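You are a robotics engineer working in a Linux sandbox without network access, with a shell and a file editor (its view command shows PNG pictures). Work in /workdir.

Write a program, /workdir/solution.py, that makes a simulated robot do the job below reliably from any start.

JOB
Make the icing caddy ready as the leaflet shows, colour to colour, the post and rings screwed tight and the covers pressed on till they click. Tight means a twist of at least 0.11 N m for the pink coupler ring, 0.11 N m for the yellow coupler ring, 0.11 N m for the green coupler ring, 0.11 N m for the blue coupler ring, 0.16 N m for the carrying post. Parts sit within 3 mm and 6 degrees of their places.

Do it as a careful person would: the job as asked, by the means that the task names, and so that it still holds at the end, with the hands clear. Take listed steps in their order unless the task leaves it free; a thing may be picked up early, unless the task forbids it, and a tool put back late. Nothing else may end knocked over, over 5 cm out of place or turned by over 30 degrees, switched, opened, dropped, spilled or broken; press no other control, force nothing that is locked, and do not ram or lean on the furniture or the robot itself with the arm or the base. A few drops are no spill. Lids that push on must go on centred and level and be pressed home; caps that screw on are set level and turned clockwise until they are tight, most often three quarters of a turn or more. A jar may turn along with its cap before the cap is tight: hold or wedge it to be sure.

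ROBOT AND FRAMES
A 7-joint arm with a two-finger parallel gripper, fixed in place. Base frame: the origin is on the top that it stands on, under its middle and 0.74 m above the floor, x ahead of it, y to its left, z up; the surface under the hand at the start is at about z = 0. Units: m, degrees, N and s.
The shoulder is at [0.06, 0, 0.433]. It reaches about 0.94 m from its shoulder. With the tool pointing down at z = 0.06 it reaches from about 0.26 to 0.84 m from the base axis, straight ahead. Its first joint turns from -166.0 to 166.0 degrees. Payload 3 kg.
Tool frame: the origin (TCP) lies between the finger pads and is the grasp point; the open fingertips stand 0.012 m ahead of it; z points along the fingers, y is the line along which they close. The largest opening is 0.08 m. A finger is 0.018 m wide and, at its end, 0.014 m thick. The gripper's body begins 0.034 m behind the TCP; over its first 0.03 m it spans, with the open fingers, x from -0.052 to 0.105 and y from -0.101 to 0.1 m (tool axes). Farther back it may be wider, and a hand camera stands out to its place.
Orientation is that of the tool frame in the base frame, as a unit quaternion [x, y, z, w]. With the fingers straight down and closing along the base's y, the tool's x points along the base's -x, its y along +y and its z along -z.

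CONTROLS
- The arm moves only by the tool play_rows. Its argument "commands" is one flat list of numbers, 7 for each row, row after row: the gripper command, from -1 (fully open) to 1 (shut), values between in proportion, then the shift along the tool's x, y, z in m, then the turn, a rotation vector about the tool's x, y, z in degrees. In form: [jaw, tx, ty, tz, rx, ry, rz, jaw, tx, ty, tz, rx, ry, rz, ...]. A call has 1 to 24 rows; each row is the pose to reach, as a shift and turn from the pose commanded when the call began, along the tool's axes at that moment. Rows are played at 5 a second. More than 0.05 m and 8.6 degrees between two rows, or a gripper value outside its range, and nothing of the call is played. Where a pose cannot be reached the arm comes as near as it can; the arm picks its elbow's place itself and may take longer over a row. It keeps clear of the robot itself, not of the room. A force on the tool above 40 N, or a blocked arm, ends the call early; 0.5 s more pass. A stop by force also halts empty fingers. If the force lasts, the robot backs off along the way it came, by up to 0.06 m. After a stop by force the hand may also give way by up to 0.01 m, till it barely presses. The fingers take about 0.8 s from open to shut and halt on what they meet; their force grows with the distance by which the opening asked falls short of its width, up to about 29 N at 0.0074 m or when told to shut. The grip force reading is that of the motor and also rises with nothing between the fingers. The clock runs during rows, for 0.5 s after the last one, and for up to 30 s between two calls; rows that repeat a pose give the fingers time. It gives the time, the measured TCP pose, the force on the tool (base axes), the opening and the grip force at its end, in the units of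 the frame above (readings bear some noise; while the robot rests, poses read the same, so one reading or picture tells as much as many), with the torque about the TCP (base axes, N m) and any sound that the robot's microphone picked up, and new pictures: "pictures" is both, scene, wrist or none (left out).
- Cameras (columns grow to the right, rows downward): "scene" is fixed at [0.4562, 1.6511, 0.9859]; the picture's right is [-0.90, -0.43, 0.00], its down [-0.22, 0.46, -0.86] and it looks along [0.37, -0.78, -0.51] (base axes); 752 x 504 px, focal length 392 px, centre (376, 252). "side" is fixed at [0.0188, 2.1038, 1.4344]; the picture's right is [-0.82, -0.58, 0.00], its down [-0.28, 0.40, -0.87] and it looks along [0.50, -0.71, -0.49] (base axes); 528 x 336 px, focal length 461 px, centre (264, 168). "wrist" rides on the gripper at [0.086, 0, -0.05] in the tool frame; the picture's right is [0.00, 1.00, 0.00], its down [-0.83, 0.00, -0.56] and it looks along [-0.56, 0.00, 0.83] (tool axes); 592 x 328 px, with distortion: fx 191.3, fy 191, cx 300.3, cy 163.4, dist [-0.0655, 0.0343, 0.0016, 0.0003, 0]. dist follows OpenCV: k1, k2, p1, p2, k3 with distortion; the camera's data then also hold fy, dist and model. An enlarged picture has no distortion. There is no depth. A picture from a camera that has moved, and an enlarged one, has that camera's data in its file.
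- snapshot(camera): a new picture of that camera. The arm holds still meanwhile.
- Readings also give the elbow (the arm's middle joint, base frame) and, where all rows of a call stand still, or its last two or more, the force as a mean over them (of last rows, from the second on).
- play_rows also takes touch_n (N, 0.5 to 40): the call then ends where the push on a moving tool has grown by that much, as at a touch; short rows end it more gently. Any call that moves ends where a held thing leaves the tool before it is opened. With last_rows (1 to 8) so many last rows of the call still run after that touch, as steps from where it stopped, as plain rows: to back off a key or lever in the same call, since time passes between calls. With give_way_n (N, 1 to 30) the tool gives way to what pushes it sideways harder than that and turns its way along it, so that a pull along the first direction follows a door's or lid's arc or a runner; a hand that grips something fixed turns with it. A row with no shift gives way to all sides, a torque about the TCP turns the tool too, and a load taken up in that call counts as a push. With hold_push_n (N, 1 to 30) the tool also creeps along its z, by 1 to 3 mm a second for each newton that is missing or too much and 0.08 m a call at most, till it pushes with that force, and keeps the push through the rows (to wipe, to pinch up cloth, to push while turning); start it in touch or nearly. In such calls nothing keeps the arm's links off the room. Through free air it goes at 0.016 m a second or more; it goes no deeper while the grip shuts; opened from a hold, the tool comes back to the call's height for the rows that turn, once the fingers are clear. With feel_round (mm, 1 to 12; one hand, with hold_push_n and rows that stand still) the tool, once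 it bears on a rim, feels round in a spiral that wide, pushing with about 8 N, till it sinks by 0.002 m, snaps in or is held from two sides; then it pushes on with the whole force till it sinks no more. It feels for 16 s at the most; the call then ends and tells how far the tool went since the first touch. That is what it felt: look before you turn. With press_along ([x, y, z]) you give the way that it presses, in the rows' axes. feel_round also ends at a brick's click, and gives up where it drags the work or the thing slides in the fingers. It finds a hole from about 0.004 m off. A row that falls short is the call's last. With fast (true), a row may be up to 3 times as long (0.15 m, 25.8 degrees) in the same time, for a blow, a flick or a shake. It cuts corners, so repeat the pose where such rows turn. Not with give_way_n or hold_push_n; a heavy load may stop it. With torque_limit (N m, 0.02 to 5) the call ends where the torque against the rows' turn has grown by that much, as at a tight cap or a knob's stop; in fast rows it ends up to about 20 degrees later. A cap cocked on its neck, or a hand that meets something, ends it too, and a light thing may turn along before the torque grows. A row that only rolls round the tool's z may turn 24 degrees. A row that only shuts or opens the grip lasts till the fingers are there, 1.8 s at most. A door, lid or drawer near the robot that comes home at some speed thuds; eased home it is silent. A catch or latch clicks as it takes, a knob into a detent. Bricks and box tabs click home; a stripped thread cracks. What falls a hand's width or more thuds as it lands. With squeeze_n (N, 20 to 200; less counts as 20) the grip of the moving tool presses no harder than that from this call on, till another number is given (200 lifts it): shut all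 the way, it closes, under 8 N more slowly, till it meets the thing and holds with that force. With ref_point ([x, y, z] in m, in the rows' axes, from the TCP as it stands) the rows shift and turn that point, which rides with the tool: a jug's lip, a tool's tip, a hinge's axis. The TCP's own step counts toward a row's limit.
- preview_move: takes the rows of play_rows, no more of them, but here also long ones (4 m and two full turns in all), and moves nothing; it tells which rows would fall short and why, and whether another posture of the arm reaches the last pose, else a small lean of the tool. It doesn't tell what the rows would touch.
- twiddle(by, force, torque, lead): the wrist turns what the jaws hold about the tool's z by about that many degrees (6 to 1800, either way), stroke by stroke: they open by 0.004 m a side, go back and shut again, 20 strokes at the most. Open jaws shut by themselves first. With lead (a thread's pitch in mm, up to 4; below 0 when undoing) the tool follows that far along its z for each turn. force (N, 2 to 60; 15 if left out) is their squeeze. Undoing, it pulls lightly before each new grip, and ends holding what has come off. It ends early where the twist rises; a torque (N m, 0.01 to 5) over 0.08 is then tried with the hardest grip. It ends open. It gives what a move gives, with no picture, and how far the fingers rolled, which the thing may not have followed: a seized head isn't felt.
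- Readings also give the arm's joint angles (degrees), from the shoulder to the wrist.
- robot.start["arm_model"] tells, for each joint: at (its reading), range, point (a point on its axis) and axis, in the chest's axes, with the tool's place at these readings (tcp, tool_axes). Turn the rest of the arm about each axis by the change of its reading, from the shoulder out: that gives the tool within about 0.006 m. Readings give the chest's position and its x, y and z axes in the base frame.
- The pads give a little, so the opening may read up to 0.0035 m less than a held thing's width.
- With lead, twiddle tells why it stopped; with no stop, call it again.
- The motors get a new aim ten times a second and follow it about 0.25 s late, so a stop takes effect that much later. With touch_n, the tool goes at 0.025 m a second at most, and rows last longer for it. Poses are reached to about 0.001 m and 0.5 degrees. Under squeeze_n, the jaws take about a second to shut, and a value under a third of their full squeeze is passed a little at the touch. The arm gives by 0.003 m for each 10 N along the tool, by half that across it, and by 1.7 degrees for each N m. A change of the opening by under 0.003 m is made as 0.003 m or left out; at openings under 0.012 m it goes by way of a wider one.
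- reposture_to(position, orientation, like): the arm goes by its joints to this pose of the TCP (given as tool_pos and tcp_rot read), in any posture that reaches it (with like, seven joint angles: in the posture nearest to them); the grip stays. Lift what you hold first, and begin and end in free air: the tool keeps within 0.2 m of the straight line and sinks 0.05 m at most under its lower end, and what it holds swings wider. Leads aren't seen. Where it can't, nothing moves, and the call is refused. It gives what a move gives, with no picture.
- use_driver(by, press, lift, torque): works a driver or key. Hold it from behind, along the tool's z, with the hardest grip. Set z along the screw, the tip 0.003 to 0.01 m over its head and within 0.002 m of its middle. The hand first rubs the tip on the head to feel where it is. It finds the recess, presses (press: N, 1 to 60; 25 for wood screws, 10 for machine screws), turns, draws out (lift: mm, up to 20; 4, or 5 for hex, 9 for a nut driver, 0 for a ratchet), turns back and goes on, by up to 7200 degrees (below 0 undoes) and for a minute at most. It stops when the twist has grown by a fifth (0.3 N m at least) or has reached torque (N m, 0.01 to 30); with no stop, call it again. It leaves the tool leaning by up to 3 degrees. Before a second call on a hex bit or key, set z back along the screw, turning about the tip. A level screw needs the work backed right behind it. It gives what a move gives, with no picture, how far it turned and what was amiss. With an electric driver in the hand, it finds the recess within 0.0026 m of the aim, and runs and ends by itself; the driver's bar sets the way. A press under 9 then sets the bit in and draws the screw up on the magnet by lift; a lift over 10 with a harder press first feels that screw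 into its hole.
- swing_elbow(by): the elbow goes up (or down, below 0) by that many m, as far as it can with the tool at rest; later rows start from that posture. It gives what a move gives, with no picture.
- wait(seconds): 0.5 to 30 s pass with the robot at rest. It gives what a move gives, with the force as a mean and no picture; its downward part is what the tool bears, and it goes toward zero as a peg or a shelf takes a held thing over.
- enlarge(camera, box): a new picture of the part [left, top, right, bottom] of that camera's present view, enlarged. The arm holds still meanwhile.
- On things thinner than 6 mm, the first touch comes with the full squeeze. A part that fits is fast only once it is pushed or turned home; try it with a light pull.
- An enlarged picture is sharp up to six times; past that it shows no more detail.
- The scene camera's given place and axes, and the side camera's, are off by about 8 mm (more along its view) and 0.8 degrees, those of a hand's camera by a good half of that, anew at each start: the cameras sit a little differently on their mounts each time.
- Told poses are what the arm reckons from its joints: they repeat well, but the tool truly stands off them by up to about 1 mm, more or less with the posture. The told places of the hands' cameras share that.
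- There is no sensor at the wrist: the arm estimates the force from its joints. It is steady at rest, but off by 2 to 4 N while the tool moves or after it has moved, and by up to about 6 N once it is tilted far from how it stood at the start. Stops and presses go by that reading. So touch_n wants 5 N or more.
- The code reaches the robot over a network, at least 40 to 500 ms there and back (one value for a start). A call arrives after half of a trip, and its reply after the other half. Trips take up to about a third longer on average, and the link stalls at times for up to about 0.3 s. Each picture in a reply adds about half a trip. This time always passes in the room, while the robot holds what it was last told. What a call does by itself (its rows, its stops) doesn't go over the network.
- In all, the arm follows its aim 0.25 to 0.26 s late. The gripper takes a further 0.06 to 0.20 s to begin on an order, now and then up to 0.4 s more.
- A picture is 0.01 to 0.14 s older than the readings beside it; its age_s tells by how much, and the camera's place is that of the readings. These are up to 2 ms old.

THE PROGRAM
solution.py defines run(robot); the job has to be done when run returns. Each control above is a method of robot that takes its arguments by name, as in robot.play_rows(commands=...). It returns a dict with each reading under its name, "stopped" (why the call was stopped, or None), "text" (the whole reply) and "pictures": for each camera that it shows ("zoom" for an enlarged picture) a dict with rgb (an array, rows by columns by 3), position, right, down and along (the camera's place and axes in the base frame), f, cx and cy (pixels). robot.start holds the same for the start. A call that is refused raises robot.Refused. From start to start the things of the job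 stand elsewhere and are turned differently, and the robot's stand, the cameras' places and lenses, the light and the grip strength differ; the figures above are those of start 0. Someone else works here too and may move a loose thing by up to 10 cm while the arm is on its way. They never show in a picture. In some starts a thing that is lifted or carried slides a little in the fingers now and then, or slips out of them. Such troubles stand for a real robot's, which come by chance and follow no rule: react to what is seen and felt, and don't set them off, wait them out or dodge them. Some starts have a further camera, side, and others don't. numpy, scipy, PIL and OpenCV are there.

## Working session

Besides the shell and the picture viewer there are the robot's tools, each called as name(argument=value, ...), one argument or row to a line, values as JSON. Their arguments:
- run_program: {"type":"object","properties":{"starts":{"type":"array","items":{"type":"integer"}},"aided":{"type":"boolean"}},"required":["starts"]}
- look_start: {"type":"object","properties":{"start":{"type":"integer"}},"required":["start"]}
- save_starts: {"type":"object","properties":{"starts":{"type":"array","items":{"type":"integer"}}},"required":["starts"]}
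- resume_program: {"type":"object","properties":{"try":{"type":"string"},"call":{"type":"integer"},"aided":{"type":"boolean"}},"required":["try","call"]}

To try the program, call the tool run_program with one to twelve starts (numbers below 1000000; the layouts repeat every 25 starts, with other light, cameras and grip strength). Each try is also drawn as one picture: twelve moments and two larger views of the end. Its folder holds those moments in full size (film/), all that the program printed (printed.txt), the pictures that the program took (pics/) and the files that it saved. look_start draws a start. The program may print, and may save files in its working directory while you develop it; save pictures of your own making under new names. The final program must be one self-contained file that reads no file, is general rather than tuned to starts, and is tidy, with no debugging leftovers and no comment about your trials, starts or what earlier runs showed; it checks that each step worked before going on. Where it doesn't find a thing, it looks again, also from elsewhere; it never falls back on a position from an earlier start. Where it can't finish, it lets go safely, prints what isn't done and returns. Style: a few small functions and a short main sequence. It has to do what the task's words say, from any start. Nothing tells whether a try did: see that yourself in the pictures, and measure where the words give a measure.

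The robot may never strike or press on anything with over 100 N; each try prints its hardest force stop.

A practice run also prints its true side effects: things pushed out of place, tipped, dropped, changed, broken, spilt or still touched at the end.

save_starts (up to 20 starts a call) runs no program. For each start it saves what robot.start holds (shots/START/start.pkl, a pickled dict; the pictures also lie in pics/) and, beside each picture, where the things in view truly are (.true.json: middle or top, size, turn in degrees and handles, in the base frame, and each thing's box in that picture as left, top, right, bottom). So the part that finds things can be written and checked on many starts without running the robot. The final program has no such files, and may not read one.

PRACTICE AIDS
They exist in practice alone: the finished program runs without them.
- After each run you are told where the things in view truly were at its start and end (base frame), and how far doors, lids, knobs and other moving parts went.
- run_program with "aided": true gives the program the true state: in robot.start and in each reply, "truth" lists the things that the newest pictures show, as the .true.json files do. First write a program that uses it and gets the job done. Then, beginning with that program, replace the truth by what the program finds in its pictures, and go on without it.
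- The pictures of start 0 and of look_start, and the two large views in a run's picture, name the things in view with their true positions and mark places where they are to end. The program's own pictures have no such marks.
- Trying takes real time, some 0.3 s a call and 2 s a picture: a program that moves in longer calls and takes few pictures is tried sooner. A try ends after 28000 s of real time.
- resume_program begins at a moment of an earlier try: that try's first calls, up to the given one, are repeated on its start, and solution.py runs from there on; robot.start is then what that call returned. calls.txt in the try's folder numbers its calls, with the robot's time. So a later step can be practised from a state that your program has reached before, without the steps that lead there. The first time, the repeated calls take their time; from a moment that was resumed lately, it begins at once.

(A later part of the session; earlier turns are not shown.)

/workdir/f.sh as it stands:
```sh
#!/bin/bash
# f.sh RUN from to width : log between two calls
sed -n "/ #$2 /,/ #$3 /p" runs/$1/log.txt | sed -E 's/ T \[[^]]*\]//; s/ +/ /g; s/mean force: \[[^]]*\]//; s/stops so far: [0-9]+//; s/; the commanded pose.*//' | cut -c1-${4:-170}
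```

View /workdir/runs/030_start22/film.png

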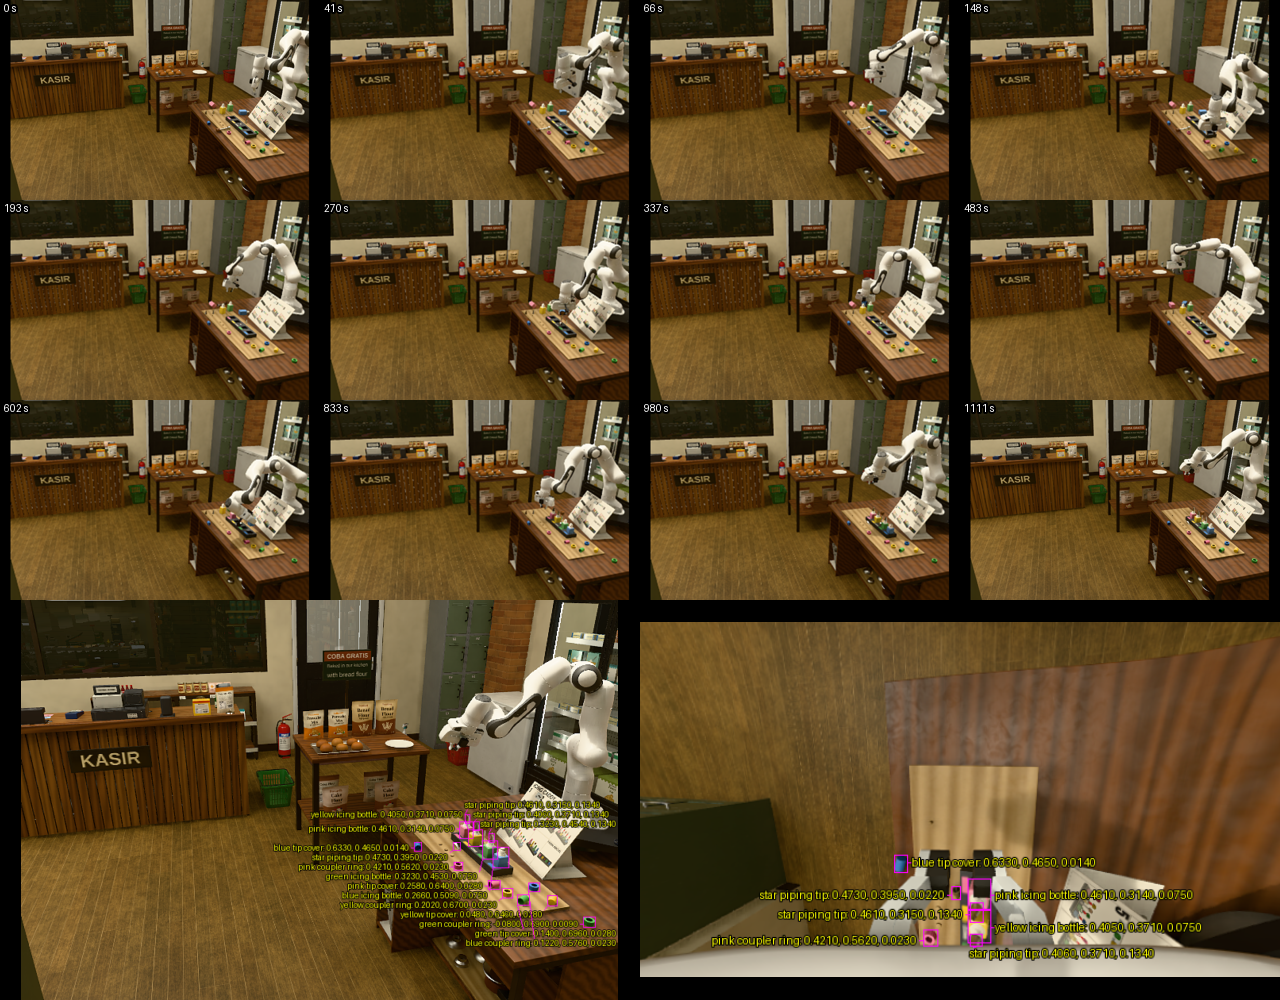

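```bash
cd /workdir && wc -l src/*.py && ./f.sh 030_start22 356 394 230
```

```text
   120 src/a_geom.py
   162 src/b_arm.py
   175 src/c_shapes.py
   259 src/d_view.py
   160 src/e_world.py
   127 src/f_plan.py
   181 src/g_find.py
   187 src/h_cell.py
   161 src/i_move.py
   166 src/j_hand.py
   199 src/k_seat.py
   105 src/l_main.py
  2002 total
 1188 #356 pic
 1191 #357 play 6r j0.70 [-73.9 -70.3 -30.1] [ 0.1 -0. 0. ] -> t894.7 [586.6 315.5 355.9] F [-2.6, -0.1, -2.5] w12.2 q [ 43 21 -20 102 30 69 56] 
 1191 #358 pic
 1193 found tip 0.626 78.3 [0.5 0.38 0.02] 107 0
 1193 found tip 0.466 16.6 [0.41 0.44 0.05] 107 0
 1193 STATE 358
 1195 options tip None 0.016 [np.float64(33.1)]
 1195 PLAN tip None 13.1 128 0.0482 0.0522 [0.5 0.38 0.02] 107
 1201 #359 play 18r j-0.30 [-13.1 7.9 93.8] [ 14.8 0.1 -86.3] -> t903.3 [575.7 337.2 264.2] F [-2.4, -0.3, -2.4] w51.8 q [ 39 30 -9 100 16 64 -22] 
 1204 #360 play 19r j-0.30 [-10.2 13.3 95. ] [ 0.9 11.2 -89.1] -> t907.9 [548.7 357.5 173.5] F [-3.4, -1.7, -2.5] w51.8 q [ 33 39 3 98 0 60 -99] 
 1208 #361 play 19r j-0.30 [-43.9 12.2 35.7] [ -7.2 1.3 -90.5] -> t912.5 [500.3 376.1 146.6] F [-1.4, -1.5, -2.2] w51.8 q [ 24 42 19 101 -17 61 -174] 
 1210 #362 repo {} -> t914.1 [500.9 375.7 149.8] F [-1.7, -2.3, -2.5] w51.8 q [ 38 40 3 102 -4 59 -182] 
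 1211 #363 play 4r j-0.30 [22.2 -0.3 57.6] [0. 0.3 0. ] -> t915.6 [501.2 376.9 87.5] F [-2.3, -0.1, -2.0] w51.8 q [ 38 48 3 99 -5 54 -181] 
 1212 #364 pic
 1212 refit tip 0.752 39.1 [ 0.94 0.43 -0. ] [ 0. 0. -1.36]
 1213 #365 play 3r j-0.30 [ 8.7 0.7 22.8] [0.6 0. 1.3] -> t917.4 [501.7 375.9 62.8] F [0.1, -0.6, -1.8] w51.8 q [ 38 51 2 97 -3 52 -181] 
 1215 #366 play 3r j-0.30 [10.8 -0.1 27.7] [-0.4 -0.2 0. ] {'touch_n': 9} -> t919.6 [501.8 376.9 33.9] F [-2.7, -0.6, -3.1] w51.8 q [ 39 55 2 95 -4 51 -181] 
 1217 #367 play 2r j1.00 [ 0. -0. 0.] [-0. 0. 0.] -> t921.0 [509.8 383.2 47.9] F [-1.9, -2.0, -1.1] w0.0 q [ 38 54 2 94 -4 52 -181]  | , the hardest at 80 N | stopped in row 1: the force on the tool passed its limit at 80 N (the r
 1217 TROUBLE the fingers did not get the tip
 1217 STATE 367
 1221 #368 play 7r j0.70 [-16.9 -0. -47.1] [ 0. -0. 0.] -> t923.3 [508.6 383.1 97.5] F [-1.3, -0.5, -2.3] w12.2 q [ 38 47 3 98 -5 55 -180]  | , the hardest at 80 N
 1225 #369 play 17r j0.70 [-242.9 -120.1 -213. ] [-0.1 31.7 -0.8] -> t927.7 [312.1 359.6 379.4] F [-0.9, 0.1, -2.2] w12.2 q [ 48 -20 8 152 1 36 -170]  | , the hardest at 80 N
 1226 #370 pic
 1226 checked caddy 0.907 82.6 [ 0.39 0.01 -0. ] [0. 0. 0.02]
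 1230 #371 play 19r j0.70 [91.4 48.4 32.1] [-19. -0.2 88. ] -> t933.1 [414.7 393.7 367.6] F [-2.2, -0.9, -1.4] w12.2 q [ 35 2 16 126 -15 54 -74]  | , the hardest at 80 N
 1231 #372 pic
 1233 #373 play 7r j0.70 [ -18.6 -129.4 8.2] [-0.1 10. 0.2] -> t935.9 [494.9 496.1 354.6] F [-1.5, -1.0, -2.9] w12.2 q [ 42 26 15 94 -30 68 -66]  | , the hardest at 80 N
 1234 #374 pic
 1236 #375 play 6r j0.70 [73.6 69.7 28.9] [ 0.2 -0.1 0. ] -> t938.4 [499.9 391.3 355.6] F [-0.6, -1.8, -1.0] w12.2 q [ 35 13 13 114 -30 58 -70]  | , the hardest at 80 N
 1237 #376 pic
 1239 found tip 0.641 83.1 [0.49 0.4 0.02] 107 0
 1239 found tip 0.502 23.5 [0.41 0.44 0.05] 107 0
 1239 STATE 376
 1240 options tip None 0.016 [np.float64(32.6)]
 1240 PLAN tip None 12.6 -90 0.0482 0.0522 [0.49 0.4 0.02] 107
 1246 #377 play 22r j-0.30 [-86.2 5.4 191. ] [ 4.5 -27.9 -103.8] -> t946.8 [491. 393.6 146.6] F [-1.8, -1.1, -3.3] w51.8 q [ 17 43 28 103 -28 58 -176]  | , the hardest at 80 N
 1247 #378 play 3r j-0.30 [-2.6 -0. -8.6] [ 0. -0. 0.] -> t948.3 [491.1 393.4 155.5] F [-2.8, -0.3, -4.0] w51.8 q [ 17 42 29 104 -28 59 -176]  | , the hardest at 80 N
 1249 #379 repo {} -> t950.0 [490. 393.3 155.2] F [-0.7, -2.1, -2.1] w51.8 q [ 41 38 3 105 -7 54 -189] , the hardest at 80 N
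 1250 #380 play 4r j-0.30 [20.2 -0. 64.9] [ 0. 0. -0.1] -> t951.5 [490.4 394.1 86.9] F [-2.0, -0.8, -2.4] w51.8 q [ 40 46 3 102 -9 49 -188]  | , the hardest at 80 N
 1251 #381 pic
 1251 refit tip 0.69 31.6 [ 0.5 1.53 -0. ] [-0. -0. -1.38]
 1252 #382 play 3r j-0.30 [ 8.1 -0.3 23.4] [0.4 0. 1.2] -> t953.2 [490.8 394.6 62.5] F [-1.9, 0.0, -1.1] w51.8 q [ 41 50 2 100 -8 47 -187]  | , the hardest at 80 N
 1254 #383 play 3r j-0.30 [ 9.1 -0.4 28.9] [ 0.2 -0. 0.3] {'touch_n': 9} -> t955.5 [490.1 395. 32.3] F [-0.8, -1.3, -1.4] w51.8 q [ 41 54 2 98 -8 45 -186]  | , the hardest at 80 N
 1256 #384 play 2r j1.00 [0. 0. 0.] [ 0. -0. -0.] -> t957.1 [496.6 398.9 44.8] F [0.7, -1.3, 1.3] w0.0 q [ 41 53 2 98 -8 46 -186]  | , the hardest at 80 N | stopped in row 1: the force on the tool passed its limit at 40 N (the rea
 1256 TROUBLE the fingers did not get the tip
 1256 STATE 384
 1261 #385 play 7r j0.70 [-14.1 0.2 -48. ] [-0. 0. -0.] -> t959.8 [495.2 397.6 93.1] F [-2.0, -0.7, -2.6] w12.2 q [ 40 46 4 101 -8 49 -186]  | , the hardest at 80 N
 1264 #386 play 17r j0.70 [-209.9 -128.9 -237.6] [ 0.5 28.3 10.7] -> t964.1 [312.5 360.2 379.6] F [-1.6, 0.1, -1.4] w12.2 q [ 49 -20 7 152 0 36 -170]  | , the hardest at 80 N
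 1265 #387 pic
 1265 checked caddy 0.918 85 [ 0.11 0.31 -0. ] [0. 0. 0.02]
 1269 #388 play 19r j0.70 [91.3 29.4 31.9] [-18.9 -0. 88.4] -> t969.6 [401. 407.3 367.9] F [-3.1, -1.0, -3.2] w12.2 q [ 37 3 16 125 -16 55 -72]  | , the hardest at 80 N
 1270 #389 pic
 1272 #390 play 7r j0.70 [ -20.3 -130.1 8.1] [ 0.1 9.8 -0.2] -> t972.3 [480.9 511.8 354.9] F [-0.7, -1.2, -2.0] w12.2 q [ 44 28 15 93 -30 69 -64]  | , the hardest at 80 N
 1273 #391 pic
 1275 #392 play 6r j0.70 [74.8 70. 29.6] [ 0.2 -0.1 -0.1] -> t974.9 [487.9 404.8 355.9] F [-0.5, -0.9, -2.0] w12.2 q [ 36 13 13 114 -29 59 -69]  | , the hardest at 80 N
 1276 #393 pic
 1278 found tip 0.687 98.9 [0.47 0.39 0.02] 107 0
 1278 found tip 0.501 22.2 [0.4 0.44 0.06] 0.00102 0
 1278 STATE 393
 1279 TROUBLE no tip was found that the hand can take
 1279 STATE 393
 1283 #394 play 7r j0.70 [ 18.6 -0.1 -46.4] [-0. -0. -0.] -> t980.3 [488.1 405.6 405.3] F [-1.0, -2.4, -1.5] w12.2 q [ 36 10 14 111 -27 64 -72]  | , the hardest at 80 N
```

```bash
cd /workdir && cat src/f_plan.py
```

```text
# ---------------------------------------------------------------- choosing grips and ways

GAP = 6 * MM
HAND_CLOUD = np.vstack(box_points(HAND, 10 * MM))
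HAND_CORNERS = np.vstack(box_points(HAND, 1))
SIGHT_LINE = np.linspace((0.08, 0, -0.055), (0.04, 0, -0.03), 8)

# Where each kind of part may be held: from and to along its axis, its width there (mm) and a cost.
BANDS = {
    "post": [(101, 121, 32, 0), (40, 75, 12, 3), (0, 17, 26, 4)],
    "bottle": [(78, 92, 25, 0), (35, 64, 44, 0.5), (6, 24, 44, 2.5)],
    "tip": [(1.2, 14, 20.2, 0)],
    "ring": [(0, 17.4, 35, 0)],
    "cover": [(0, 33, 28, 0)],
}
# What it costs if the camera sees a part only from its end, as it does in a grip tilted by -60 or 120.
END_ON = {"post": 3, "bottle": 3, "tip": 2, "ring": 0, "cover": 0.5}


def distance_to(boxes, points):
    """How near the nearest of some points comes to boxes, for each row of points."""
    gaps = [norm(np.maximum(np.abs(carry(inverse(pose(np.multiply(middle, MM)) @ turn(Y, angle)), points))
                            - np.multiply(half, MM), 0)) for middle, half, angle in boxes]
    return np.min(gaps, axis=(0, 2), initial=1)


class Grip:
    """A way to hold a part: the tool's pose in the part's frame. A rough grip may close on any smaller width."""

    def __init__(self, frame, width, tilt, cost, rough=False):
        self.frame, self.inverse, self.width, self.tilt = frame, inverse(frame), width, tilt
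        self.cost, self.rough = cost, rough

    def holds(self, opening):
        return (6 * MM if self.rough else self.width - 4.5 * MM) < opening < self.width + 2 * MM


def bearings(shape, low, high, width):
    """For each tilt and depth of the fingers: tool poses along a band, and how much of it is on the pads in each."""
    line, skin = Z * spaced(low, high, MM)[:, None], shape.skin[::max(1, len(shape.skin) // 500)]
    wider = shape.skin[shape.skin[:, 1] > width / 2 + 0.6 * MM] - Y * width / 2
    wider, heights = wider[::1 + len(wider) // 500], np.arange(low - 9 * MM, high + 15 * MM, 1.5 * MM)
    for tilt, back in grid(np.arange(-172.5, 181, 7.5), (0, 3 * MM, 6 * MM, 9 * MM)):
        frames = pose(Z * heights[:, None]) @ hand_down(0, tilt) @ pose(-Z * (3 * MM + back))
        on_pad = (np.abs(carry(inverse(frames), line) - Z * 3 * MM) < 8.5 * MM).all(2)
        bearing = on_pad.sum(1) * MM - 0.05 * np.abs(heights - (low + high) / 2)
        bearing *= distance_to(HAND, carry(inverse(frames), skin)) > 6 * MM
        bearing *= distance_to(FINGER, carry(inverse(frames), wider)) > (3 if shape is SHAPES["bottle"] else 1.4) * MM
        yield tilt, back, frames, bearing


def band_grips(shape, low, high, width, cost):
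    """For each tilt and depth of the fingers, the grip that bears best on a band, and some higher up."""
    for tilt, back, frames, bearing in bearings(shape, low, high, width):
        upward = int(low < 0.01 and abs(tilt) < 55) - int(high > shape.length - 3 * MM and abs(tilt) > 125)
        for index in np.unique(bearing.argmax() + upward * np.array([0] if back else [0, 2, 4, 6])):
            if 0 <= index < len(frames) and bearing[index] > 5 * MM and (tilt % 180 or not back):
                yield Grip(frames[index], width, tilt, cost + 0.015 / bearing[index] + back / 0.01 + 0.7 * (tilt != 0))


@functools.cache
def grips_of(kind):
    grips = [grip for *sizes, cost in BANDS[kind] for grip in band_grips(SHAPES[kind], *np.multiply(sizes, MM), cost)]
    for grip in grips:
        grip.cost += END_ON[kind] * max(0, 1 - abs(wrap(grip.tilt + 60, 180)) / 35)
    if kind == "post":
        grips = [grip for grip in grips
                 if (not -85 < grip.tilt < -35 if grip.width > 0.03 else 67 < abs(grip.tilt) < 150)]
    if kind == "bottle":
        grips += [Grip(turn(Z, spin) @ grip.frame, grip.width, grip.tilt, grip.cost)
                  for grip in grips if grip.width < 2 * Bottle.HALF for spin in range(15, 90, 15)]
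    return grips


@functools.cache
def end_grips_of(kind):
    """Grips on the two ends of a short part that lies."""
    shape = SHAPES[kind]
    return [Grip(pose(shape.middle) @ turn(Z, spin) @ turn(Y, 90) @ turn(Z, 90) @ turn(Y, tilt) @ pose(-Z * 3 * MM),
                 shape.length, 90, 2) for spin in (0, 180) for tilt in (-20, 0, 20) if kind in REVERSIBLE]


@functools.cache
def nips_of(kind):
    """Grips with the pads' edges on one end of a part, for when little of it can be got at."""
    low, high, width = np.multiply(BANDS[kind][0][:3], MM)
    return [Grip(frames[index], width, tilt, 2 + back / 0.005)
            for tilt, back, frames, bearing in bearings(SHAPES[kind], low, high, width) if bearing.max() > 3 * MM
            for index in np.flatnonzero(bearing > 3 * MM)[[0, -1]]]


def hand_costs(kinematics, relief, hands, opening, most_slant=65):
    """How awkward each pose of the open hand is (infinite where it cannot be), and its joint angles."""
    costs, joints = np.full(len(hands), np.inf), np.zeros((len(hands), 7))
    left = np.flatnonzero((180 - lean(hands) < most_slant) & (relief.room(hands, HAND_CORNERS, (5,), 4 * MM) > 0))
    fingers = relief.room(hands[left], np.vstack(finger_clouds(opening, 3 * MM)), (2, 3, 4), 0.3 * MM)
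    left, fingers = left[fingers > 0], fingers[fingers > 0]
    body = relief.room(hands[left], HAND_CLOUD, (5, 9, 15), 4 * MM)
    left, tightness = left[body > 0], (8 / fingers - 2)[body > 0] + 15 / body[body > 0] - 1
    if len(left):
        joints[left], reached = kinematics.solve(hands[left])
        lack = np.maximum(0, -kinematics.headroom(joints[left], relief)) / 0.012
        reached &= lack < 1
        strain = 6 * lack + kinematics.strain(joints[left])
        blind = relief.room(hands[left], SIGHT_LINE, (9,), 0) == 0
        slant = ((180 - lean(hands[left])) / 45) ** 2
        strain += (np.maximum(0, 0.33 - norm(hands[left, :2, 3] - MAST)) / 0.05) ** 2
        failed = sum(apart(hands[left], other) < 0.08 for other in kinematics.shunned)
        costs[left] = np.where(reached, tightness + strain + slant + 1.5 * blind + 2 * failed, np.inf)
    return costs, joints


def best_hands(kinematics, relief, frames, grips, extra=0, gap=GAP, skews=0):
    """For each grip, the best of a part's frames to hold it in: cost, tool pose and joint angles."""
    best = {}
    for width in {grip.width for grip in grips}:
        alike = [grip for grip in grips if grip.width == width]
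        pads = frames @ np.array([grip.frame for grip in alike])[:, None] @ pose(Z * 6 * MM)
        hands = pose(pads[..., :3, 3], (turn(Z, skews) @ pads)[..., :3, :3]) @ pose(-Z * 6 * MM)
        costs, joints = hand_costs(kinematics, relief, hands.reshape(-1, 4, 4), width + 2 * gap)
        costs, joints = costs.reshape(len(alike), -1) + extra, joints.reshape(len(alike), -1, 7)
        for row, (grip, column) in enumerate(zip(alike, costs.argmin(1))):
            if np.isfinite(costs[row, column]):
                best[grip] = costs[row, column], hands[row, column], joints[row, column]
    return best
```

```bash
cd /workdir && cat src/i_move.py src/j_hand.py
```

```text
# ---------------------------------------------------------------- planning the next move

Hold = collections.namedtuple("Hold", "cost hand joints opening")
Plan = collections.namedtuple("Plan", "cost part grip pick put place")

# Ways to take a part: its grips, the gap beside each finger and how far askew the hand comes down.
Style = collections.namedtuple("Style", "grips gap skews")
PLAIN = [Style(grips_of, GAP, [0]), Style(grips_of, 3.5 * MM, [0])]
AWKWARD = [Style(end_grips_of, 4 * MM, [0]), Style(grips_of, 10 * MM, [-24, -12, 12, 24]),
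           Style(nips_of, 3.5 * MM, [0]), Style(grips_of, 16 * MM, [-72, -60, -48, -36, 36, 48, 60, 72]),
           Style(grips_of, 20 * MM, [-90, -81, 81, 90])]

# The lean of a part that lies, and how far out of plumb it may be let go and still right itself.
LYING = {"post": 88.3, "bottle": 90, "tip": 107, "ring": 90, "cover": 90}
RIGHTS_ITSELF = {"post": (0,), "bottle": (0, 7.5), "tip": (0, 12, 24, 30), "ring": (0, 15, 30, 42),
                 "cover": (0, 7.5, 15)}


def spins(kind):
    """The turns about its axis that leave a part looking the same."""
    return turn(Z, np.arange(0, 360, 90 if kind == "bottle" else 15))


def ways_to_pick(cell, part, style, relief):
    """For each grip that can take a part where it is, the best way to do so."""
    frames = np.tile(part.frame @ spins(part.kind), (len(style.skews), 1, 1))
    skews = np.repeat(style.skews, len(spins(part.kind)))
    best = best_hands(cell.arm.kinematics, relief, frames, style.grips(part.kind), np.abs(skews) / 8, style.gap, skews)
    overhangs = part.kind == "bottle" and lean(part.frame) > 45
    return {grip: Hold(cost + grip.cost + 3 * (overhangs and grip.width < 0.03), *stand, grip.width + 2 * style.gap)
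            for grip, (cost, *stand) in best.items()}


def best_hold(cell, part, styles, relief):
    """The best way to take a part in the first of some styles that has any, or None."""
    holds = next(filter(None, (ways_to_pick(cell, part, style, relief) for style in styles)), {})
    return min(holds.values(), key=lambda hold: hold.cost, default=None)


def plan_carry(cell, part, picks, relief, goals, extra=0, most=60):
    """The best way to take a part to one of some poses with a single grip, or None."""
    grips = [grip for grip in picks if (lean(goals @ grip.frame) > 115).any()]
    grips = sorted(grips, key=lambda grip: picks[grip].cost + (180 - lean(goals @ grip.frame).max()) / 30)[:most]
    puts = best_hands(cell.arm.kinematics, relief, goals, grips, extra)
    plans = [Plan(picks[grip].cost + put[0], part, grip, picks[grip], Hold(*put, grip.width + 2 * GAP), None)
             for grip, put in puts.items()]
    return min(plans, key=lambda plan: plan.cost, default=None)


def free_spots(relief, near, needed, count=6):
    """Level places with room round them, within easy reach, near a point and away from some that are needed."""
    spots = carry(relief.board, grid(spaced(-0.51, 0.51, 0.015), spaced(-0.12, 0.12, 0.015), [0]))
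    spots[:, 2] = relief.top(spots)
    rings = spots[:, None] + around(np.arange(0, 360, 20), np.arange(0.01, 0.121, 0.01)[:, None]).reshape(-1, 3)
    steps = (relief.top(rings, 5) - rings[..., 2]).reshape(len(spots), 12, -1)
    level = np.cumprod((np.abs(steps) < MM).all(2), 1).sum(1) * 0.01
    room = np.cumprod((steps < 5 * MM).all(2), 1).sum(1) * 0.01
    far = np.maximum(0, np.abs(norm(spots) - 0.58) - 0.1)
    merits = room + 0.5 * np.minimum(level, 0.07) - 0.05 * norm(spots - near) - 0.3 * far
    merits[(level < 0.025) | (spots[:, 2] > BOARD_TOP + MM)] = -np.inf
    for point in needed:
        merits[norm((spots - point)[:, :2]) < 0.12] = -np.inf
    for _ in range(count):
        best = merits.argmax()
        if np.isfinite(merits[best]):
            yield spots[best]
        merits[norm(spots - spots[best]) < 0.08] = -np.inf


def stances(part, tilt, misses):
    """Poses in which to let a part go so that it comes to rest at a tilt, and how far each is off."""
    misses = np.unique(np.outer((-1, 1), misses))
    frames = [grounded(part.shape, turn(Y, tilt + miss) @ pose(-part.shape.middle * bool(tilt)), 0) for miss in misses]
    return np.array(frames), np.abs(misses)


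def plan_standing(cell, part, picks, relief, spots):
    """The best way to stand a part upright on one of some free spots."""
    frames, misses = stances(part, 0, RIGHTS_ITSELF[part.kind])
    goals = pose(spots)[:, None, None] @ turn(Z, ALL_ROUND[::2, None]) @ frames
    extra = misses / 10 + 0.2 * np.arange(len(spots))[:, None, None] + np.zeros(goals.shape[:3])
    return plan_carry(cell, part, picks, relief, goals.reshape(-1, 4, 4), extra.ravel(), most=30)


def plan_laying(cell, part, picks, relief, spots):
    """The best way to lay a part down on a free spot so that it can be turned upright from there."""
    tilt = LYING[part.kind]
    frames, misses = stances(part, tilt, (0, 12) if lean(part.frame) > 130 else (0,))
    goals = pose(spots)[:, None, None, None] @ turn(Z, ALL_ROUND[::2, None, None]) @ frames[:, None] @ turn(Z, (0, 180))
    righting = sorted((grip for grip in grips_of(part.kind) if 37 < tilt - grip.tilt < 53), key=lambda grip: grip.cost)
    rests = goals[:, :, misses.argmin()].reshape(-1, 4, 4)
    onward = [hand_costs(cell.arm.kinematics, relief, rests @ grip.frame, grip.width + 2 * GAP)[0]
              for grip in righting[:8]]
    onward = np.reshape(onward, (-1, *goals.shape[:2], 1, 2)).min((0, 4))[..., None]
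    extra = onward + misses[:, None] / 10 + np.zeros(goals.shape[:4])
    return plan_carry(cell, part, picks, relief, goals.reshape(-1, 4, 4), extra.ravel(), most=20)


def plan_shifting(cell, part, picks, relief, spots):
    """The best way to pinch a part anyhow and to carry it, as it lies, to a free spot."""
    picks = {Grip(inverse(part.frame) @ pick.hand, pick.opening - 4 * MM, grip.tilt, 0, rough=True): pick
             for grip, pick in sorted(picks.items(), key=lambda item: item[1].cost)[:6]}
    goals = pose(spots)[:, None] @ turn(Z, ALL_ROUND) @ grounded(part.shape, shifted(part.frame, -part.middle), 0)
    return plan_carry(cell, part, picks, relief, goals.reshape(-1, 4, 4))


def plan_move(cell, part, style, place=None, needed=()):
    """How to bring a part to a place or else to a spot where it is easier to take; None if there is no way."""
    world, options = cell.world, []
    picks = ways_to_pick(cell, part, style, world.relief())
    if not picks:
        return None
    if place:
        goal = shifted(world.home(part.kind, place), Z * SEATS[part.kind].rest)
        if direct := plan_carry(cell, part, picks, world.relief([part]), goal @ spins(part.kind)):
            options.append((direct.cost, direct._replace(place=place)))
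    if not options or direct.cost > 7:
        relief = world.relief([part], filled=True)
        spots = np.array(list(free_spots(relief, part.middle, needed)))
        laid = part.moves > 0 and 60 < lean(part.frame) < 120
        exact = [(plan_standing, 4), (plan_laying, (5 if part.kind == "cover" else 9) + 4 * laid)]
        for planner, toll in exact * (style in PLAIN) + [(plan_shifting, 20)]:
            if len(spots) and (plan := planner(cell, part, picks, relief, spots)):
                options.append((plan.cost + toll + 2 * part.moves, plan))
    dbg("options", part, place, style.gap, [round(cost, 1) for cost, _ in options])  #D
    return min(options, key=lambda option: option[0], default=(0, None))[1]


def blockers(cell, part, styles):
    """The loose parts in the way of the best grip on a part, and the points that the hand and arm need for it."""
    world, kinematics = cell.world, cell.arm.kinematics
    others = [other for other in world.loose() if other is not part and norm(other.middle - part.middle) < 0.45]
    if hold := best_hold(cell, part, styles, world.relief(others)):
        needed = np.vstack([carry(hold.hand, HAND_CORNERS), kinematics.link_points(hold.joints[None])[0]])
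        for other in others:
            if np.isinf(hand_costs(kinematics, world.fixed.with_parts([other]), hold.hand[None], hold.opening)[0]):
                yield other, needed[needed[:, 2] < 0.22]


def choose_move(cell, wishes):
    """The plainest move that furthers one of some wishes, each of them a part and a place for it."""
    def clearing(styles):
        return ((other, style, None, needed) for part, _ in wishes for other, needed in blockers(cell, part, styles)
                for style in PLAIN if other.moves < 3)

    plain = ((part, style, place) for style in PLAIN for part, place in wishes)
    awkward = ((part, style) for style in AWKWARD for part, _ in wishes)
    attempts = itertools.chain(plain, clearing(PLAIN), awkward, clearing(AWKWARD))
    return next(filter(None, (plan_move(cell, *attempt) for attempt in attempts)), None)


def hemmed_in_later(cell):
    """The small parts that the hand could hardly take any more once the caddy is filled."""
    world = cell.world
    for part in world.loose():
        if part.kind not in ("post", "bottle") and part.moves < 2:
            hold = best_hold(cell, part, PLAIN[:1], world.relief(set(world.loose()) - {part}, filled=True))
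            if not hold or hold.cost > 10:
                yield part


# ---------------------------------------------------------------- picking up and putting down

def in_front_of(world, view, part):
    """The mask of the other parts, and of the leaflet, where they stand between the camera and a part."""
    others = [other for other in world.parts if other is not part and not (other.place and other.place == part.place)]
    sides = carry(inverse(world.leaflet), np.array([view.eye, part.middle])) @ (0, -LEAFLET_TOP, LEAFLET_DEPTH)
    sheet = carry(world.leaflet, LEAFLET.edges[:, :3])
    sheet = sheet[(sheet - view.eye) @ view.camera[:3, 2] > 0.01]
    return view.covered_by(others, part.middle) | view.cover([sheet] if sides.prod() < 0 and len(sheet) else [])


def refit(cell, part, view):
    """Fits a loose part anew in a close picture: either way round if that is in doubt, and anyhow if it fits badly."""
    finder = Finder([view], cell.world, [in_front_of(cell.world, view, part)])
    other_way = part.frame @ pose(part.shape.middle) @ turn(Y, 180) @ pose(-part.shape.middle)
    found = finder.near(part, [part.frame] + [other_way] * part.doubtful)
    if found.quality < 0.55:
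        beneath = part.middle * [1, 1, 0] + Z * cell.world.floor.top(part.middle)
        others = [one for one in finder.search(part.kind, part.colour, [beneath])
                  if one.quality > 0.5 and norm(carry(one.frame, part.shape.middle) - part.middle) < 0.025]
        found = max([found] + others, key=lambda one: one.evidence)
    dbg("refit", part, found.quality, found.evidence, (carry(found.frame, part.shape.middle) - part.middle) * 1e3, turn_between(part.frame, found.frame))  #D
    if found.quality > 0.35:
        round_from_above = part.kind != "bottle" and abs(found.frame[2, 2]) > 0.95
        part.frame, part.doubtful = spun_like(found.frame, part.frame) if round_from_above else found.frame, False
    elif found.evidence < -3:
        cell.world.forget(part)
        raise Trouble(f"the {part} is no longer where it was")


def look_into(cell, part):
    """Looks along a lying part's axis to see at which end its mouth is."""
    axis = unit(part.frame[:3, 2] * [1, 1, 0])
    directions = unit(np.array([Z + slant * sign * axis for slant in (0.9, 0.6, 0.35) for sign in (-1, 1)]))
    lines = part.middle + directions[:, None] * spaced(0.03, 0.22, 5 * MM)[:, None]
    hidden = (cell.world.relief([part]).top(lines, 9) > lines[..., 2]).any(1)
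    if view := cell.look(part.middle, directions[hidden == hidden.min()], 0.22, 0.1, across=np.cross(axis, Z)):
        refit(cell, part, view)
    part.doubtful = False


def check_room(cell, hand, planned):
    """Makes sure that there is room for a hand pose that a picture has corrected."""
    change, relief = apart(hand, planned.hand), cell.world.relief([cell.held])
    costs, _ = hand_costs(cell.arm.kinematics, relief, hand[None], planned.opening, most_slant=80)
    if change > 0.06 or change > 6 * MM and np.isinf(costs[0]):
        raise Trouble("things lie otherwise than was planned for")


def draw_out(cell):
    """Draws a held part that reaches under the leaflet's side out from there, so that it can be lifted."""
    leaflet = cell.world.leaflet
    x, y, _ = carry(inverse(leaflet) @ cell.held.frame, cell.held.shape.skin).T
    depth = ((LEAFLET_HALF + 5 * MM - np.abs(x)) * (y > 0.01)).max()
    if depth > 0:
        cell.arm.move(shifted(cell.arm.tool, Z * 4 * MM))
        cell.arm.move(shifted(cell.arm.tool, np.sign(x.mean()) * (depth + 0.01) * leaflet[:3, 0]), touch_n=9)


def draw_in(cell):
    """Brings a part taken near the table's front edge inward just above the board, as far as there is room."""
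    arm, world, part = cell.arm, cell.world, cell.held
    lift = max(0, BOARD_TOP - carry(part.frame, part.shape.skin)[:, 2].min()) + 0.01
    inward = np.arange(0, SAFE_Y - carry(inverse(world.board), part.middle)[1], 0.01)
    if len(inward) > 2:
        hands, relief = shifted(arm.tool, Z * lift + np.outer(inward, world.board[:3, 1])), world.relief([part])
        free = np.isfinite(hand_costs(arm.kinematics, relief, hands, arm.width + 4 * MM)[0])
        free &= relief.room(hands @ cell.grip, part.shape.skin[::7], (9,), 4 * MM) > 0
        if len(way := hands[np.logical_and.accumulate(free)]) > 2:
            arm.play([way[0], way[0], *way])
            arm.check_free()


def pick(cell, plan):
    """Takes a last look at a part from just above it, and grips it."""
    arm, part, expected = cell.arm, plan.part, plan.part.frame
    arm.set_width(plan.pick.opening)
    cell.travel(shifted(plan.pick.hand, Z * 0.055), plan.pick.joints)
    refit(cell, part, cell.picture(part.middle, part.shape.length + 0.05))
    hand = part.frame @ inverse(expected) @ plan.pick.hand
    check_room(cell, hand, plan.pick)
    arm.reach(shifted(hand, Z * 0.03))
    arm.move(hand, touch_n=9)
    if arm.off(hand) > 4 * MM:
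        raise Trouble(f"the hand met something on its way down to the {part}")
    cell.grip = shifted(plan.grip.inverse, (inverse(arm.tool) @ hand)[:3, 3] * [1, 0, 1])
    arm.shut()
    if not plan.grip.holds(arm.width):
        cell.world.forget(part)
        raise Trouble(f"the fingers did not get the {part}")
    cell.held, cell.plan = part, plan
    draw_out(cell)
    if part.kind not in ("post", "bottle"):
        draw_in(cell)


def see_grip(cell, view):
    """Finds how the held part sits in the fingers: it may have slid or swung down."""
    part, expected, across = cell.held, view.tool @ cell.grip, view.tool[:3, 1]
    down = unit(np.cross(across, np.cross(across, Z)))
    axes, leeway = np.column_stack([np.cross(across, down), across, down]), (1.5 * MM, MM, 4 * MM, 0.5, 8, 0.5)
    hidden = view.covered_by([other for other in cell.world.parts if other is not part], view.tool[:3, 3])
    fits = []
    for slides, swings in (((0, 4), (0,)), ((0, 4, 8, 12), (-24, -12, 0, 12, 24))):
        guesses = [nudged(expected, np.append(slide * MM * down, swing * across), view.tool[:3, 3])
                   for slide, swing in grid(slides, swings)]
        fits += [fit([view], part.shape, guess, leeway, FINE, [hidden], axes) for guess in guesses]
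        found = max(fits, key=lambda one: one.evidence)
        if found.quality > 0.6:
            break
    dbg("grip", part, found.quality, found.evidence, (carry(found.frame, part.shape.middle) - carry(expected, part.shape.middle)) * 1e3, turn_between(expected, found.frame))  #D
    if found.quality < 0.35 or not cell.plan.grip.holds(cell.arm.width):
        raise Trouble(f"the {part} has shifted in the fingers")
    cell.grip, part.frame = inverse(view.tool) @ found.frame, found.frame


def let_go(cell):
    cell.held.frame, cell.held = cell.arm.tool @ cell.grip, None
    cell.arm.withdraw(cell.plan.put.opening)


def set_down(cell, plan):
    """Puts the held part down on the free spot that a plan ends at."""
    arm, part, goal = cell.arm, cell.held, plan.put.hand @ plan.grip.inverse
    cell.travel(shifted(plan.put.hand, Z * 0.03), plan.put.joints)
    see_grip(cell, cell.picture(carry(arm.tool @ cell.grip, part.shape.middle), part.shape.length + 0.04))
    hand = goal @ inverse(cell.grip)
    check_room(cell, hand, plan.put)
    arm.reach(shifted(hand, Z * 8 * MM))
    arm.lower(hand, MM)
    let_go(cell)
    part.moves += 1
    tilt = LYING[part.kind] if lean(goal) > 60 else 0
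    across, anchor = np.cross(Z, goal[:3, 2]) if tilt else goal[:3, 1], part.shape.middle * bool(tilt)
    resting = pose(carry(goal, anchor)) @ turn(Z, heading(across) - 90) @ turn(Y, tilt) @ pose(-anchor)
    part.frame = grounded(part.shape, resting, cell.world.floor.top(carry(goal, anchor)))


def shift_aside(cell, plan):
    """Puts a roughly held part down on a free spot, and looks for how it has come to lie."""
    arm, part = cell.arm, cell.held
    cell.travel(shifted(plan.put.hand, Z * 0.02), plan.put.joints)
    arm.lower(plan.put.hand, MM)
    let_go(cell)
    cell.world.parts.remove(part)
    cell.look_round(part.middle)


def empty_hand(cell):
    """Puts a part that is still held back, or else straight down, and leaves the hand open and clear."""
    arm, part, plan = cell.arm, cell.held, cell.plan
    if part and plan.grip.holds(arm.width):
        with contextlib.suppress(Trouble):
            arm.move(shifted(arm.tool, Z * 0.02))
            cell.travel(shifted(plan.pick.hand, Z * 0.03), plan.pick.joints)
    if part and plan.grip.holds(arm.width):
        arm.lower(shifted(arm.tool, Z * (plan.pick.hand - arm.tool)[2, 3]), 0)
        let_go(cell)
        part.frame, part.doubtful = plan.pick.hand @ plan.grip.inverse, part.kind in REVERSIBLE
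    else:
        if part:
            part.frame, cell.held = arm.tool @ cell.grip, None
            cell.world.forget(part)
        arm.withdraw(arm.width + 2 * GAP * (arm.jaw == 1))
```

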